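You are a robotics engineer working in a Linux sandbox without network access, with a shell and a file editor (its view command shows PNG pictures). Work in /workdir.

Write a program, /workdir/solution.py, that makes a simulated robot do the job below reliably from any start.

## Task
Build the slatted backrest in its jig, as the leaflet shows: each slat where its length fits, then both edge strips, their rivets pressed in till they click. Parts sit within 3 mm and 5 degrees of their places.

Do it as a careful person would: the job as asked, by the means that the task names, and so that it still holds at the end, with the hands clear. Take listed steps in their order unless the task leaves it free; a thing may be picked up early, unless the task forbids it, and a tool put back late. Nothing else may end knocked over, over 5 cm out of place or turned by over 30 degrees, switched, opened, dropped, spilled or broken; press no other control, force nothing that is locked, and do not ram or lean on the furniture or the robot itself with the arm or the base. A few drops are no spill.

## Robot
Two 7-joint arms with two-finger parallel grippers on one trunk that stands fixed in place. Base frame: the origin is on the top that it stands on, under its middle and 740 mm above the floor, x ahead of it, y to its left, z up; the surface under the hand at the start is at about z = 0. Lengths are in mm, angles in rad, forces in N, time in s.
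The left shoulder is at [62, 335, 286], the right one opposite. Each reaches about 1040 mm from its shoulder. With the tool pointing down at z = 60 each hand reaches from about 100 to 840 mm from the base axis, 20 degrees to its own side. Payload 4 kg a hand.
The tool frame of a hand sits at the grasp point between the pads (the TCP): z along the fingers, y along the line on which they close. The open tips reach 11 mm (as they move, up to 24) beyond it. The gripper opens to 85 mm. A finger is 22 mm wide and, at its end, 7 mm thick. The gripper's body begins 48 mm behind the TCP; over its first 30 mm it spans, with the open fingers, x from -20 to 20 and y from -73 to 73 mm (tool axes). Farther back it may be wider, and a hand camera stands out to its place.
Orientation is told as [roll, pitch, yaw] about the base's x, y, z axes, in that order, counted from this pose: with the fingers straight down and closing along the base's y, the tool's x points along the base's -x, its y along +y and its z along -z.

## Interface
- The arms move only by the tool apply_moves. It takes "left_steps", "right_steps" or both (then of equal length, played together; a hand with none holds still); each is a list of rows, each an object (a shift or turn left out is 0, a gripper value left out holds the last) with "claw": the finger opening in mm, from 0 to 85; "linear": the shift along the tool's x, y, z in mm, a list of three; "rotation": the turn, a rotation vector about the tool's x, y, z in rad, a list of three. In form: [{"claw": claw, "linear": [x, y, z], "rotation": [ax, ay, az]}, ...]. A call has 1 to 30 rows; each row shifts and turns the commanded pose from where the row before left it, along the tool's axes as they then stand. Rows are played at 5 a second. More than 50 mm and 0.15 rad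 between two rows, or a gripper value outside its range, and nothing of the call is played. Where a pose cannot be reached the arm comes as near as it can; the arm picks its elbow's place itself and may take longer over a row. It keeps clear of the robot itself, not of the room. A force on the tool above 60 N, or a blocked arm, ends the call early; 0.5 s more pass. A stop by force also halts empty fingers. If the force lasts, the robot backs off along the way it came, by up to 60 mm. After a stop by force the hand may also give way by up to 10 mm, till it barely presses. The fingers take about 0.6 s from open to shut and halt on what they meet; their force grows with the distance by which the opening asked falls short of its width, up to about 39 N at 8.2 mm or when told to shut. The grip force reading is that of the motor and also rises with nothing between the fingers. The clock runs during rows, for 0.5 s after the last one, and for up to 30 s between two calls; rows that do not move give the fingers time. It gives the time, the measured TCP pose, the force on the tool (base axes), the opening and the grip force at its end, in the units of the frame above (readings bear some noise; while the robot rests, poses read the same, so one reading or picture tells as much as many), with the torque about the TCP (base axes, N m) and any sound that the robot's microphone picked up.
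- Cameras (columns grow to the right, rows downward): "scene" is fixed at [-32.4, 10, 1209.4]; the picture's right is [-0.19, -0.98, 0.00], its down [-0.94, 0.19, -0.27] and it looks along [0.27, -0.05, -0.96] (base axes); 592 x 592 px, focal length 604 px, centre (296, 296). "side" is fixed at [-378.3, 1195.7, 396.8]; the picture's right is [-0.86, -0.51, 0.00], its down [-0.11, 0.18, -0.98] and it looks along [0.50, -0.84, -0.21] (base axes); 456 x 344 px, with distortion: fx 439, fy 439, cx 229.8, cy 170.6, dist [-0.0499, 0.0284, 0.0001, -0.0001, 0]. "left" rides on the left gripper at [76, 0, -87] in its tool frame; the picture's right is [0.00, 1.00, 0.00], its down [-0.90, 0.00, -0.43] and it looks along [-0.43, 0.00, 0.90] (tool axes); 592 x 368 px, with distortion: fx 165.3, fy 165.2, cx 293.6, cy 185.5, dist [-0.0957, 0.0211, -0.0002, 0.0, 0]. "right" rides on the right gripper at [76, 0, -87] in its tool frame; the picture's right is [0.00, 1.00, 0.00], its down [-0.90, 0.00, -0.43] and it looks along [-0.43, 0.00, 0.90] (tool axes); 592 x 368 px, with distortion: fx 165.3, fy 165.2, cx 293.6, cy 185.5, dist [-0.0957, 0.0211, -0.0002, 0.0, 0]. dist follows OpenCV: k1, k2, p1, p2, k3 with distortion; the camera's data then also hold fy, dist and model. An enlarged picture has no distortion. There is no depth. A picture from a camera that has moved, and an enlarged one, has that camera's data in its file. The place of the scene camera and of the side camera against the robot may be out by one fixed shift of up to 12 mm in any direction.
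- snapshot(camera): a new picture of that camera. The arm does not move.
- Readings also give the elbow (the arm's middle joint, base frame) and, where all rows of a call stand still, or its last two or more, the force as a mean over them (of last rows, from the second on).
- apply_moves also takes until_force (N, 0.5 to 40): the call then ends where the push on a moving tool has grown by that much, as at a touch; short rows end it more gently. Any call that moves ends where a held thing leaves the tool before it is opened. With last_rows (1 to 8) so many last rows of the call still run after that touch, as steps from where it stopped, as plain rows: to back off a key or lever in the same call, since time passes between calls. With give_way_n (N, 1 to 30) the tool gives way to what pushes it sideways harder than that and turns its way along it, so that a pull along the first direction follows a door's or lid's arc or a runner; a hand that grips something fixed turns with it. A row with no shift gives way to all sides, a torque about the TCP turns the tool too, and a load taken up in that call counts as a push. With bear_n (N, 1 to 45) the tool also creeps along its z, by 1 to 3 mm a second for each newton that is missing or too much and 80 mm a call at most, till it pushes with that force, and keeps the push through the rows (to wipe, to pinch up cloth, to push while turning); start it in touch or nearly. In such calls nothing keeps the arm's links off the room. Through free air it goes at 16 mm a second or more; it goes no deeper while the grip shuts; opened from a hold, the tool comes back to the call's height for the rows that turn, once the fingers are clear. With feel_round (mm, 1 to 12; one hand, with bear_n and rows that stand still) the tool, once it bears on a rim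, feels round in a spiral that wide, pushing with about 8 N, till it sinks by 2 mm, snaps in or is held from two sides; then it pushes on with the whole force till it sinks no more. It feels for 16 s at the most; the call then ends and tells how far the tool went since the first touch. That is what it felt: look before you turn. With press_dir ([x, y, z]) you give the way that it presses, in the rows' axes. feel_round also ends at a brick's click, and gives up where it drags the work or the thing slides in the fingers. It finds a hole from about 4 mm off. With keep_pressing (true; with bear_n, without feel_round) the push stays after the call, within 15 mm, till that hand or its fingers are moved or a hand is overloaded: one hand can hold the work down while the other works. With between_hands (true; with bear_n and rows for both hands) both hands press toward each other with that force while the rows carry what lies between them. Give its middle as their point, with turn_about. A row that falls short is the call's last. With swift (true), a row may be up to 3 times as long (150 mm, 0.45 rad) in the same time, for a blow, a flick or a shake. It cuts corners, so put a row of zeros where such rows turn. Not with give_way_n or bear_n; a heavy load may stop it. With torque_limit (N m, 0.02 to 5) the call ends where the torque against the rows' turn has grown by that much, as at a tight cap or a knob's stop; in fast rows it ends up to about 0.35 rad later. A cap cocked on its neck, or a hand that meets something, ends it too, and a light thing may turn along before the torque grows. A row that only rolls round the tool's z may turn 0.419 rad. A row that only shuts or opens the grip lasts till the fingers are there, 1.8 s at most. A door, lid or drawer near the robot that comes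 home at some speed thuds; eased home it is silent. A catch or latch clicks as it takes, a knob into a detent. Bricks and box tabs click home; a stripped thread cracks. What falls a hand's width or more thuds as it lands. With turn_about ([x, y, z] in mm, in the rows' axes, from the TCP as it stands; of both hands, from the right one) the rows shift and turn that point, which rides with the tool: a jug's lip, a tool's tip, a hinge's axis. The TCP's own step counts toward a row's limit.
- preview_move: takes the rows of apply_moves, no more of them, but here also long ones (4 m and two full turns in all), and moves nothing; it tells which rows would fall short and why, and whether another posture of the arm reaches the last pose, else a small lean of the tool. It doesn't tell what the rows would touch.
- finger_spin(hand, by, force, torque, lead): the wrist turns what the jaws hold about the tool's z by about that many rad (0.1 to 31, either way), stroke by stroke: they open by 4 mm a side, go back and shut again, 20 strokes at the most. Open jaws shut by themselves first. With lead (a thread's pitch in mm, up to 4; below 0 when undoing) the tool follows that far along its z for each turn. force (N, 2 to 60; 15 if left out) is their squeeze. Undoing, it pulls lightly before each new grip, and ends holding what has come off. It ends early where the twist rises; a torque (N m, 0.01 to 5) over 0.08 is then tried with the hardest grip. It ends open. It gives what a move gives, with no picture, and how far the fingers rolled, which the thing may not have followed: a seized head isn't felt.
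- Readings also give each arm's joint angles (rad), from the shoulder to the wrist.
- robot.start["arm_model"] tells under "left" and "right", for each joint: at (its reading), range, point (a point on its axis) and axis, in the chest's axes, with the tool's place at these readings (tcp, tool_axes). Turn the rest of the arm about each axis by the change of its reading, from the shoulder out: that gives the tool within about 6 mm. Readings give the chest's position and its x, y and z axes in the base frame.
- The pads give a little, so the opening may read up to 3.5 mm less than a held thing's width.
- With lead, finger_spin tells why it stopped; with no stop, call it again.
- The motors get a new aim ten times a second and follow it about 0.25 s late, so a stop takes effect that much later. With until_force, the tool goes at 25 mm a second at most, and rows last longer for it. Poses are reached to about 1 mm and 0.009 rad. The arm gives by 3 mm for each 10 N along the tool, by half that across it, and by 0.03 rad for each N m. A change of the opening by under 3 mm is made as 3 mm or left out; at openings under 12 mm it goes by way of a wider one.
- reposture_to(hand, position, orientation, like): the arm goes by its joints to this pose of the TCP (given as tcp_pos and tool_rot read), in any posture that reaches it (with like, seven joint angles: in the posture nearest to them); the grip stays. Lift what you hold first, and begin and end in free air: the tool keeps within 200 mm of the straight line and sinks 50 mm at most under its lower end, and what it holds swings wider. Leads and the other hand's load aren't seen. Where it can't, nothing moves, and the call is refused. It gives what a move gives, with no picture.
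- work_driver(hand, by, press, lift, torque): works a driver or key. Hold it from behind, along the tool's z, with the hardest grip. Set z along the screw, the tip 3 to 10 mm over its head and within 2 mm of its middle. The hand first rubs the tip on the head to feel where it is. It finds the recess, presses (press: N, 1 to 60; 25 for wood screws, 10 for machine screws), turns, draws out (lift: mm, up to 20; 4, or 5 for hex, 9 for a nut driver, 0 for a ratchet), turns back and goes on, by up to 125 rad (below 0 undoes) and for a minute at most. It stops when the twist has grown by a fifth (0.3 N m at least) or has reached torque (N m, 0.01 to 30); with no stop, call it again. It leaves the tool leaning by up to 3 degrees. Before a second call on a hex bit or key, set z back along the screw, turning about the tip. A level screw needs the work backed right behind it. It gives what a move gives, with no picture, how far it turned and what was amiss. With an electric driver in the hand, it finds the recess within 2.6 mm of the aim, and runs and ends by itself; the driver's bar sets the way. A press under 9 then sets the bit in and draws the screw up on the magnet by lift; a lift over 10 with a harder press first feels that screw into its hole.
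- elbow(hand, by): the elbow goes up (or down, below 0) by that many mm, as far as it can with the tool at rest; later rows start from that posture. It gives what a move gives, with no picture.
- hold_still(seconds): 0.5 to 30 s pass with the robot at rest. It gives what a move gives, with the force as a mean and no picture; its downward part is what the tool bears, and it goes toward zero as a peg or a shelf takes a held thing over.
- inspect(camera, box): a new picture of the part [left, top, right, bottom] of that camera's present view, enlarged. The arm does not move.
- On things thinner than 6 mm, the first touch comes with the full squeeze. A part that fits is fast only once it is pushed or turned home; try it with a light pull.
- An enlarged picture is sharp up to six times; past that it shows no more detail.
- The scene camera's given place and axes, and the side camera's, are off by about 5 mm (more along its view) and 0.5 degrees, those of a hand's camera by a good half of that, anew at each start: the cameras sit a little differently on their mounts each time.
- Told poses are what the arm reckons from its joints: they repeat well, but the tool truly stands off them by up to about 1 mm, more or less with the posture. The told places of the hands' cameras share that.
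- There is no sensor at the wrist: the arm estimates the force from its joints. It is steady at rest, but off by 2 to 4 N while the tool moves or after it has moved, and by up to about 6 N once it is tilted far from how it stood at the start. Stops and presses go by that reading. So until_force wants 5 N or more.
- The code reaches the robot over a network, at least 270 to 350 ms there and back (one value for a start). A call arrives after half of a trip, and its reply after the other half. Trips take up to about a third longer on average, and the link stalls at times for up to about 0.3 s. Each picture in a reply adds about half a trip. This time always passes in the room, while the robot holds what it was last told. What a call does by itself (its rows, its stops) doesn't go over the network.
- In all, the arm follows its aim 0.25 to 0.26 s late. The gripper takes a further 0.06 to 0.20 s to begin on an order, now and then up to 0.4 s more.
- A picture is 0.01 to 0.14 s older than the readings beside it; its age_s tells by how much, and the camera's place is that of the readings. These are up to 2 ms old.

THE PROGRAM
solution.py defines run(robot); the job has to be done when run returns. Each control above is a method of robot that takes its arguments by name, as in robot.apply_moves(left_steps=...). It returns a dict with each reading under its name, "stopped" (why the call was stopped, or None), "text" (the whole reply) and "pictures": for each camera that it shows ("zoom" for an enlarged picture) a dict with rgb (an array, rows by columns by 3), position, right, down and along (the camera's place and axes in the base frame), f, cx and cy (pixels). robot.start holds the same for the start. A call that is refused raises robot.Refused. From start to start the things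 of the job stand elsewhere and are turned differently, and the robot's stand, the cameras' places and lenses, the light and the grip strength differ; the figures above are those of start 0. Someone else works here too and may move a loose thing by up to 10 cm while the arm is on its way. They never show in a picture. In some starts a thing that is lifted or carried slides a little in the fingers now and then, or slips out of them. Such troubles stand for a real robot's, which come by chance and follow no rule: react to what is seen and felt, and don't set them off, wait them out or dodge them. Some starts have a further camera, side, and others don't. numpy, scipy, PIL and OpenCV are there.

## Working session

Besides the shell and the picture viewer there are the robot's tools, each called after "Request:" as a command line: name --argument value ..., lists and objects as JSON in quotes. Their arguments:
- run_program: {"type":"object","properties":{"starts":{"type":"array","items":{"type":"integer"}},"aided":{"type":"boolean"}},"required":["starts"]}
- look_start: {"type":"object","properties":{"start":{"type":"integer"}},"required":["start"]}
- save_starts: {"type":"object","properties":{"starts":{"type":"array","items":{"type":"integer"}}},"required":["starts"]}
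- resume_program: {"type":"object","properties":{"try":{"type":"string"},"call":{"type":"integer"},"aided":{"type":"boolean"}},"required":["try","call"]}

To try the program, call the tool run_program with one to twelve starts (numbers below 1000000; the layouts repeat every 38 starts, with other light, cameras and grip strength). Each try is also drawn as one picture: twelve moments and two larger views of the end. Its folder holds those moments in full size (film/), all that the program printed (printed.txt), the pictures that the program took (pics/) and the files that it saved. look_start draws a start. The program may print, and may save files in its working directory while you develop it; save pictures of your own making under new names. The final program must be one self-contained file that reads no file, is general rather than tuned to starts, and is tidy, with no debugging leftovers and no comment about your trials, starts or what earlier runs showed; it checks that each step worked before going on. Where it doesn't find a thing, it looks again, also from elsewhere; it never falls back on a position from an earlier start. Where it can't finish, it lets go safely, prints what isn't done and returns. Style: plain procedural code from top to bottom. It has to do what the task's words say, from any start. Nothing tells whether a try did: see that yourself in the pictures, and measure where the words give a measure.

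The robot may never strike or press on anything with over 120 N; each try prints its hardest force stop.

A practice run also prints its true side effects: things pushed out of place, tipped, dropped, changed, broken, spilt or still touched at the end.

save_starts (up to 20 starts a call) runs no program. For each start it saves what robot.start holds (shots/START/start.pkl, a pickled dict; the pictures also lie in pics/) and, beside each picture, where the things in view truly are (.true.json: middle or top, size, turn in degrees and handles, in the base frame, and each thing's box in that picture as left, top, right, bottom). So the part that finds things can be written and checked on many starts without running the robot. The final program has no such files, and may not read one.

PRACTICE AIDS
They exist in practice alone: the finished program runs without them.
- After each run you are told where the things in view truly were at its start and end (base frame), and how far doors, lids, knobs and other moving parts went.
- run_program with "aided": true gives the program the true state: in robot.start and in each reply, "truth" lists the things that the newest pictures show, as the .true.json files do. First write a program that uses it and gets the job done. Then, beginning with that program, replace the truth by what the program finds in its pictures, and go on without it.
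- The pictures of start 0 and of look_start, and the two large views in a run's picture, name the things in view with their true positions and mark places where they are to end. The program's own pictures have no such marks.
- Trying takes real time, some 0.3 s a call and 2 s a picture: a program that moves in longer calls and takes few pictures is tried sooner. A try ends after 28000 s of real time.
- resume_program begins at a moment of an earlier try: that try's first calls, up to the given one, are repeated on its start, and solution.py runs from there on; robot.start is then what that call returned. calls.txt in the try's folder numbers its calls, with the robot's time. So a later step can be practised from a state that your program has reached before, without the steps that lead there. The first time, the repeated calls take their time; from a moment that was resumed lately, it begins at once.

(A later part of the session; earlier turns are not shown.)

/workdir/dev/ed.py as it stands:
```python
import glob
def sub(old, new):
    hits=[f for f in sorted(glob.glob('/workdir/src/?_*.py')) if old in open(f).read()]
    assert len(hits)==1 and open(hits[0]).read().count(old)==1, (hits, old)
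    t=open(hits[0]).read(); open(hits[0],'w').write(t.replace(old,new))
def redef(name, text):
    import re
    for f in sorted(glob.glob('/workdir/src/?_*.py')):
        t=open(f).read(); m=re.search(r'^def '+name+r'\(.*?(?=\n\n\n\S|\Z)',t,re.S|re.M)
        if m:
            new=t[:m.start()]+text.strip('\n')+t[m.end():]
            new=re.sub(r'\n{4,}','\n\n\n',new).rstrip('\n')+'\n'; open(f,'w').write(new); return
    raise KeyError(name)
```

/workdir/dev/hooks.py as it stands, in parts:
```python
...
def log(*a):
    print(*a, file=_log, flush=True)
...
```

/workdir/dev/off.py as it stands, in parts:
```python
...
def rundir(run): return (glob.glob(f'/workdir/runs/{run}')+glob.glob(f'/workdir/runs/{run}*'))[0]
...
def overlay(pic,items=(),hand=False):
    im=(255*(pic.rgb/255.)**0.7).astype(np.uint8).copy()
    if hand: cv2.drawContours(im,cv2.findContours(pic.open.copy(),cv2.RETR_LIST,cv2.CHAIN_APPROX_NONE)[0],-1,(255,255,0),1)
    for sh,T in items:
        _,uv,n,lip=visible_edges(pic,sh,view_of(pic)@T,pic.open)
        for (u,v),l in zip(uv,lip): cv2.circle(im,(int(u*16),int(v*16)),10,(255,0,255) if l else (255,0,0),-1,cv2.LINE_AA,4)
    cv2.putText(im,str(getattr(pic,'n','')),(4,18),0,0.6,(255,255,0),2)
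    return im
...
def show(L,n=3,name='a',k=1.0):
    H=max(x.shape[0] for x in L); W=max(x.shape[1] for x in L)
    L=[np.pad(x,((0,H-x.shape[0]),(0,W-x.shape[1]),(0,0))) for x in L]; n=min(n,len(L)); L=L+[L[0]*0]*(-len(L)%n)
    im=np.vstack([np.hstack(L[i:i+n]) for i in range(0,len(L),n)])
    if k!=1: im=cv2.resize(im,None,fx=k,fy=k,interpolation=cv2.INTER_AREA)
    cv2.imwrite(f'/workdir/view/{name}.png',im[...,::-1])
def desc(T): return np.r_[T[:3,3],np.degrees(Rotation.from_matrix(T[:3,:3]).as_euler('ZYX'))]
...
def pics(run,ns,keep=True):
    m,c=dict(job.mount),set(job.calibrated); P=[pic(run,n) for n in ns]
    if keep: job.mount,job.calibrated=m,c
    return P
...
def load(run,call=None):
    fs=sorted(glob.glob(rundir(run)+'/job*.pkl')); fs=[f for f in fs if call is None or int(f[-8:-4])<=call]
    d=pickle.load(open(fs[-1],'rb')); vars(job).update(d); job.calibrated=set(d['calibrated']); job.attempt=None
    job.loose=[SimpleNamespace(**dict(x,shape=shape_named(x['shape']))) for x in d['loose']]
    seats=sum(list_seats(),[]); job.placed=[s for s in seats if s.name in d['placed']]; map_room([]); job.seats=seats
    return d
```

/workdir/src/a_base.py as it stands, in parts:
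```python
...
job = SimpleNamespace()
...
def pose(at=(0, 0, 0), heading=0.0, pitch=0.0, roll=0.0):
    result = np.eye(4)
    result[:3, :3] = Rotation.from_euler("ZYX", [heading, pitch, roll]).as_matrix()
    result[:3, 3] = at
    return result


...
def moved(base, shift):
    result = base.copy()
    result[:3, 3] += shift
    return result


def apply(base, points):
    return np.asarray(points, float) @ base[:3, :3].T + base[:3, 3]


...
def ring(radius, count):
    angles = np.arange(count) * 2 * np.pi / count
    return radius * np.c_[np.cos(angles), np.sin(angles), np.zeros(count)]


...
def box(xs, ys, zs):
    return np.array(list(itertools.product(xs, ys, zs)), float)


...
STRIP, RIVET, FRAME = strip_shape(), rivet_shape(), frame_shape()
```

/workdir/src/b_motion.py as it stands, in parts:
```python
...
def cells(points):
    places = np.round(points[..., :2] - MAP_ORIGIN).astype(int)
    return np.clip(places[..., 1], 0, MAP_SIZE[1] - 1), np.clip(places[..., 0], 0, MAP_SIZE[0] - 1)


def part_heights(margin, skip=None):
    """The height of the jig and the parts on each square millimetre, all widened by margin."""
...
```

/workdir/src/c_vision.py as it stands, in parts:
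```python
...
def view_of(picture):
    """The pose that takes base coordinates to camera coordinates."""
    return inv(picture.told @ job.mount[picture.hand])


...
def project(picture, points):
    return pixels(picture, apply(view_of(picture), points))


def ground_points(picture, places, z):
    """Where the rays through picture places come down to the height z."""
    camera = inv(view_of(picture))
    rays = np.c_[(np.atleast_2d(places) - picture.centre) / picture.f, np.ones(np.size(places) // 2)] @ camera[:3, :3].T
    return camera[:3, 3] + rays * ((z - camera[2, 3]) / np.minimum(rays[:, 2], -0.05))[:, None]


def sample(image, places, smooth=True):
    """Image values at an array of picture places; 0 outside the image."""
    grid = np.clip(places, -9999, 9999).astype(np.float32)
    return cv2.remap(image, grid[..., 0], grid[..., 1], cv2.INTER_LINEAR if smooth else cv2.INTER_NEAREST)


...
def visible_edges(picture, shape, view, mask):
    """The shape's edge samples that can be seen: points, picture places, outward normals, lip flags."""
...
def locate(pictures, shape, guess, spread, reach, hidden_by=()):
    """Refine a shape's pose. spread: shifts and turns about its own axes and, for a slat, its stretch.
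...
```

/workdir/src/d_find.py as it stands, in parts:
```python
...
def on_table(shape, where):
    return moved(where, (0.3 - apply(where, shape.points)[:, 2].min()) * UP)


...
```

View /workdir/view/a.png

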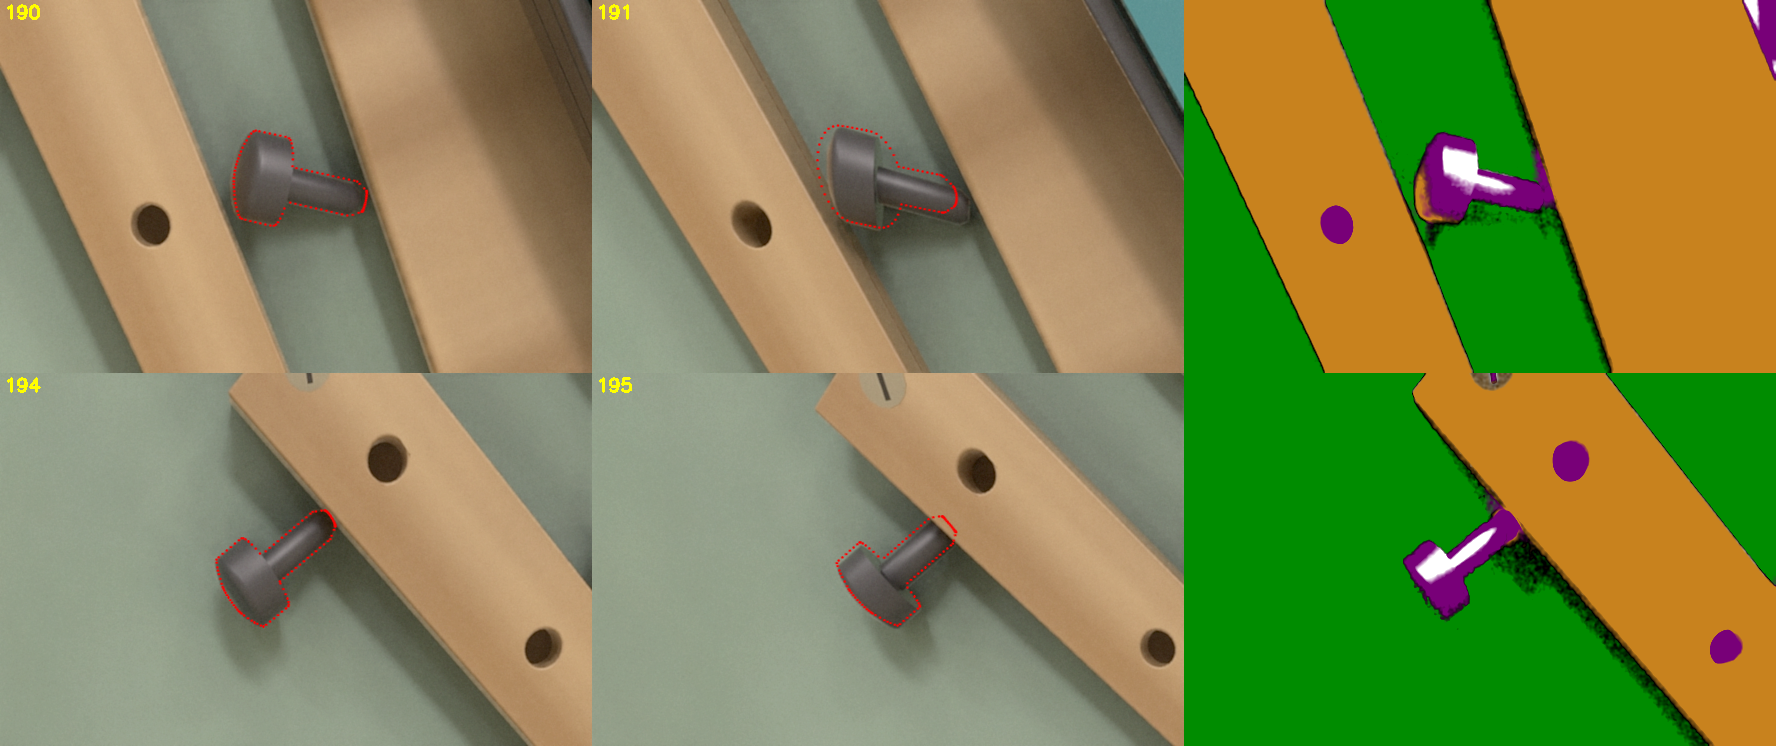

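```bash
cd /workdir && cat > /tmp/e.py <<'EOF'
exec(open('/workdir/dev/ed.py').read())
redef('rivet_guesses','''
def rivet_guesses(picture, near):
    """The poses at which a rivet's outline runs best along steps from dark to light and from grey to colour."""
    scale = picture.f / norm(picture.told[:3, 3] - near)
    slopes = 0
    for image, level in ((np.log(picture.rgb.mean(2) + 4), 0.06), (-picture.colours["grey"], 0.15)):
        slope = np.dstack(np.gradient(cv2.GaussianBlur(image, (0, 0), 0.7 * scale))[::-1]) * scale
        slopes += (slope / (norm(slope, axis=2, keepdims=True) + level)).astype(np.float32)
    shifts = scale * box(*[np.arange(-13, 13.1, 0.65)] * 2, [0])[:, None, :2]
    matches = []
    for heading, pitch in [*itertools.product(np.radians(np.arange(0, 360, 7.5)), (0.3, -0.05)), (0, -np.pi / 2)]:
        where = pose(near, heading, pitch) @ pose((-3.5, 0, 0))
        _, places, normals, _ = visible_edges(picture, RIVET, view_of(picture) @ where, picture.open)
        if len(places) > 20:
            scores = (sample(slopes, places + shifts) * normals).sum((1, 2)) / (len(places) + 25)
            shift = ground_points(picture, project(picture, near) + shifts[scores.argmax()], near[2])[0] - near
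            matches.append((scores.max(), where[:3, 3] + shift, heading, pitch))
    # One outline cannot tell a shank that slants down from one that slants up.
    matches = sorted(matches, key=lambda match: -match[0])[:3]
    return [pose(at, heading, slant) for _, at, heading, pitch in matches
            for slant in ((0.3, -0.05, -0.35) if pitch > -1 else (pitch, -pitch))]
''')
redef('fit_rivet','''
def fit_rivet(pictures, near, heights):
    """The pose of a rivet that lies near a point, on the table or on whatever else is there."""
    eye = inv(view_of(pictures[0]))[:3, 3]
    fits = []
    for guess in rivet_guesses(pictures[0], near):
        lowest = apply(guess, RIVET.points)[:, 2].min()
        for level in np.unique(np.round(heights[cells(guess[:3, 3] + ring(4, 6))] / 3) * 3):
            ray = guess[:3, 3] - eye
            where = moved(guess, ray * (level - lowest) / ray[2])
            fits.append(locate(pictures, RIVET, where, (2, 2, 2, 1e-6, 0.15, 0.15), 3))
    fit = max(fits, key=lambda fit: fit.share, default=SimpleNamespace(pose=pose(near), share=0))
    if apply(fit.pose, RIVET.points)[:, 2].min() < 3.5:
        height = on_table(RIVET, fit.pose)[2, 3]
        fit.pose[:3, 3] = ground_points(pictures[0], project(pictures[0], fit.pose[:3, 3]), height)[0]
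    return fit
''')
EOF
python /tmp/e.py && cat > dev/t8.py <<'EOF'
exec(open('/workdir/dev/off.py').read())
import time
L=[]
for run in sys.argv[1:]:
  F=pickle.load(open(rundir(run)+'/fits.pkl','rb')); calls=sorted(int(f[-8:-4]) for f in glob.glob(rundir(run)+'/job*.pkl'))
  ns={c:pickle.load(open(f'{rundir(run)}/job{c:04d}.pkl','rb'))['n'] for c in calls}; done=[]
  for ps,name,g,T,sh,e in F:
    if name=='rivet' and len(ps)==2 and ps not in done:
        done.append(ps); load(run,max(c for c in calls if ns[c]<=ps[0])); P=pics(run,ps); job.loose=[x for x in job.loose if x.shape is not RIVET]
        near=ground_points(P[0],np.array(P[0].rgb.shape[1::-1])/2,8)[0]; t=time.time()
        f=fit_rivet(P,near,part_heights(0)); print(run,ps,desc(f.pose),round(f.share,2),'old',round(max(x[4] for x in F if x[0]==ps),2),round(time.time()-t,1))
        L+=[overlay(p,[(RIVET,f.pose)])[40:330,130:460] for p in P]
show(L,6,k=0.8)
EOF
python dev/t8.py 021_start0
```

```text
021_start0 [190, 191] [ 307.7  -218.52    8.32   55.95   18.6     1.06] 0.89 old 0.69 0.5
021_start0 [194, 195] [ 258.41 -272.1     8.22   81.72   12.26   -0.2 ] 0.87 old 0.86 0.5
021_start0 [197, 198] [ 607.24 -122.75    8.33  137.39  -21.21   -0.84] 0.3 old 0.23 0.5
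021_start0 [199, 200] [578.01 -94.02   7.83 -84.62  -1.55   0.08] 0.42 old 0.43 0.4
021_start0 [207, 208] [ 224.19 -233.44    8.3  -170.29   17.16   -1.56] 0.99 old 0.98 0.5
021_start0 [210, 211] [ 132.57 -194.61    8.3  -149.43   17.24   -2.05] 1.0 old 0.99 0.5
021_start0 [217, 218] [ 164.08 -160.52    8.3  -152.18   17.14   -0.64] 1.0 old 1.0 0.5
021_start0 [220, 221] [ 152.79 -167.24    8.31 -150.42   17.41   -0.12] 1.0 old 1.0 0.5
021_start0 [223, 224] [ 153.67 -201.98    8.31 -150.68   17.56   -0.2 ] 0.99 old 0.99 0.5
021_start0 [230, 231] [ 155.96 -257.97    7.89   33.98   -2.88   -0.2 ] 0.98 old 0.98 0.4
```

View /workdir/view/a.png

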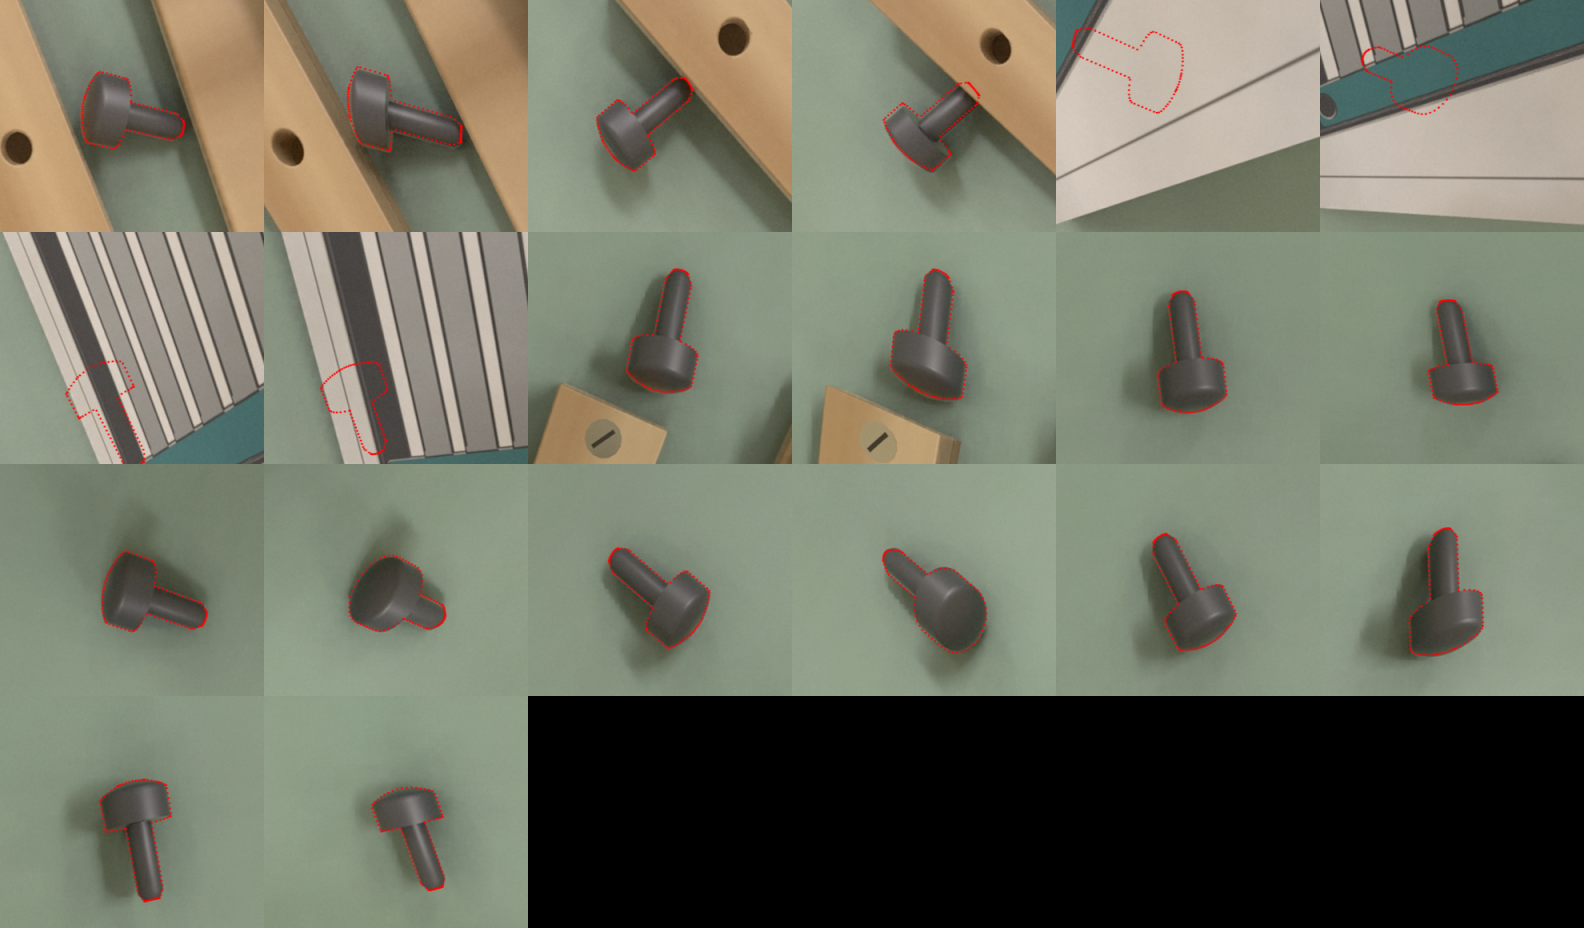

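```bash
cd /workdir && grep -n -B7 -A3 'reply.*stopped.*\(60\|above\|force on the tool r\|blocked\)' runs/021_start14/log.txt | grep -v 'fit \|changed by as much' | cut -c1-260 | head -40; grep 'reply' runs/021_start*/log.txt | sed 's/.*reply [0-9.]* //; s/row [0-9]*//' | cut -c1-140 | sort | uniq -c | sort -rn | head -20
```

```text
     65 ["stopped in  (right hand): the force on the tool changed by as much as was asked; the commanded pose now lies on the row's line, as far alo
     37 ["stopped in  (left hand): the force on the tool changed by as much as was asked; the commanded pose now lies on the row's line, as far alon
      3 ['stopped in  (right hand): the held thing left the tool; the commanded pose is now the measured one']
      3 ['stopped (left hand): the held thing left the tool; the commanded pose is now the measured one']
      1 ['stopped in  (right hand): the force on the tool passed its limit at 74 N (the readings are from after the stop); the commanded pose is now
      1 ['stopped in  (left hand): the held thing left the tool; the commanded pose is now the measured one']
      1 ['stopped in  (left hand): the force on the tool passed its limit at 62 N (the readings are from after the stop); the commanded pose is now 
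```

```bash
cd /workdir && grep -n -B12 -A4 'passed its limit' runs/021_start14/log.txt | grep -v 'fit frame' | cut -c1-170 | head -40
```

```text
599-    fit strip pics [298, 299] [ 359.9  -138.2    38.16   10.01    0.11    3.54] moved [-0.42  0.05 -0.13  0.04 -0.22  0.45] 0.93/0.00
601-   misfit [ 1.41 14.63] [-1.19  1.19 14.29  0.08  0.16  3.66]
602-    fit strip pics [301, 302] [ 362.98 -137.73   36.66    9.98   -0.57    0.05] moved [ 1.61  0.84  4.53  0.08 -0.29 -0.25] 1.00/0.00
603-    fit strip pics [303] [ 362.97 -137.65   35.61    9.89    0.15    3.89] moved [ 1.62  0.91  3.47 -0.02  0.42  3.59] 0.97/0.00
604-    fit strip pics [301, 302] [ 362.81 -137.57   36.17    9.95   -0.44    3.48] moved [-0.15  0.15  0.56  0.1  -0.58 -0.41] 1.00/0.00
606-   misfit [ 1.77 13.83] [ 1.95  1.13 12.59  0.09 -0.58  0.05]
607-    fit strip pics [304, 305] [ 361.83 -140.82   33.41   10.18   -0.85    0.17] moved [-0.86 -0.44 -0.82  0.02 -0.57  0.45] 0.59/0.00
608-    fit strip pics [306] [ 366.35 -138.21   42.17    9.89    0.58   -1.67] moved [ 4.09  1.29  7.92 -0.27  0.86 -1.39] 0.89/0.00
609-    fit strip pics [304, 305] [ 365.98 -138.18   42.87    9.98    0.04   -1.77] moved [-0.37  0.07  0.7   0.08 -0.54 -0.09] 0.89/0.00
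611:   reply 1069.6 ['stopped in row 1 (left hand): the force on the tool passed its limit at 62 N (the readings are from after the stop); the commanded pose is now the m
612-   misfit [ 5.1  18.85] [ 5.34  1.65 18.75  0.32  0.04 -1.77]
613-   reply 1072.3 ["stopped in row 4 (left hand): the force on the tool changed by as much as was asked; the commanded pose now lies on the row's line, as far along as 
614-   touch True [ 374.4 -140.3   56.9] [ 1.3 -0.6  0. ]
615-    fit strip pics [307, 308] [ 364.63 -140.34   44.69   10.06    0.13    0.31] moved [ 0.58 -0.19  2.37 -0.    0.72 -0.04] 0.90/0.00
--
1346-    fit strip pics [678, 679] [ 358.4  -140.47   33.37 -170.79   -2.69    0.03] moved [ 0.04 -0.03  0.26  0.04  0.   -0.01] 0.85/0.00
1348-   misfit [ 2.41 15.02] [ 2.33 -0.49  9.24 -0.29 -2.69  0.03]
1349-    fit strip pics [681, 682] [ 359.56 -140.25   38.36 -170.67   -1.71   -0.13] moved [-1.06 -0.27 -0.86  0.13  0.97 -0.15] 0.95/0.00
1350-    fit strip pics [683] [ 359.39 -139.43   38.24 -170.68   -1.76   -9.27] moved [-1.02 -1.1  -0.98  0.11  0.93 -9.29] 0.94/0.00
1351-    fit strip pics [681, 682] [ 359.43 -139.38   38.36 -170.68   -1.71   -9.64] moved [-0.05 -0.06  0.11  0.01  0.05 -0.37] 0.95/0.00
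1353-   misfit [ 2.2  17.92] [ 1.99 -1.37 14.23 -0.16 -1.72 -9.64]
1354-    fit strip pics [684, 685] [ 361.67 -139.28   34.53 -170.24   -0.71   -0.91] moved [-0.06 -0.12  0.43  0.24 -0.97 -0.56] 0.84/0.00
1355-    fit strip pics [686] [ 359.33 -138.92   35.59 -171.11   -3.52  -10.11] moved [ 2.19 -0.88  1.49 -0.65 -3.76 -9.75] 0.90/0.00
1356-    fit strip pics [684, 685] [ 359.37 -138.62   36.4  -170.98   -3.04  -10.47] moved [-0.04 -0.43  0.74  0.21  0.44 -0.35] 0.95/0.00
1358:   reply 2254.7 ['stopped in row 1 (right hand): the force on the tool passed its limit at 74 N (the readings are from after the stop); the commanded pose is now the
1359-   misfit [ 2.89 18.79] [  2.35  -1.87  12.27  -0.67  -3.04 -10.47]
1360-    fit strip pics [687, 688] [ 361.77 -138.06   36.07 -170.33   -1.89   -0.32] moved [-0.92  1.14 -2.97 -0.16 -1.59  0.42] 0.77/0.00
1361-    fit strip pics [689] [ 361.87 -138.56   35.43 -170.36   -2.23    3.83] moved [-0.92  1.65 -3.6  -0.19 -1.93  4.57] 0.86/0.00
1362-    fit strip pics [687, 688] [ 361.98 -138.6    35.31 -170.37   -2.      4.06] moved [-0.11  0.06 -0.13 -0.02  0.23  0.23] 0.79/0.00
```

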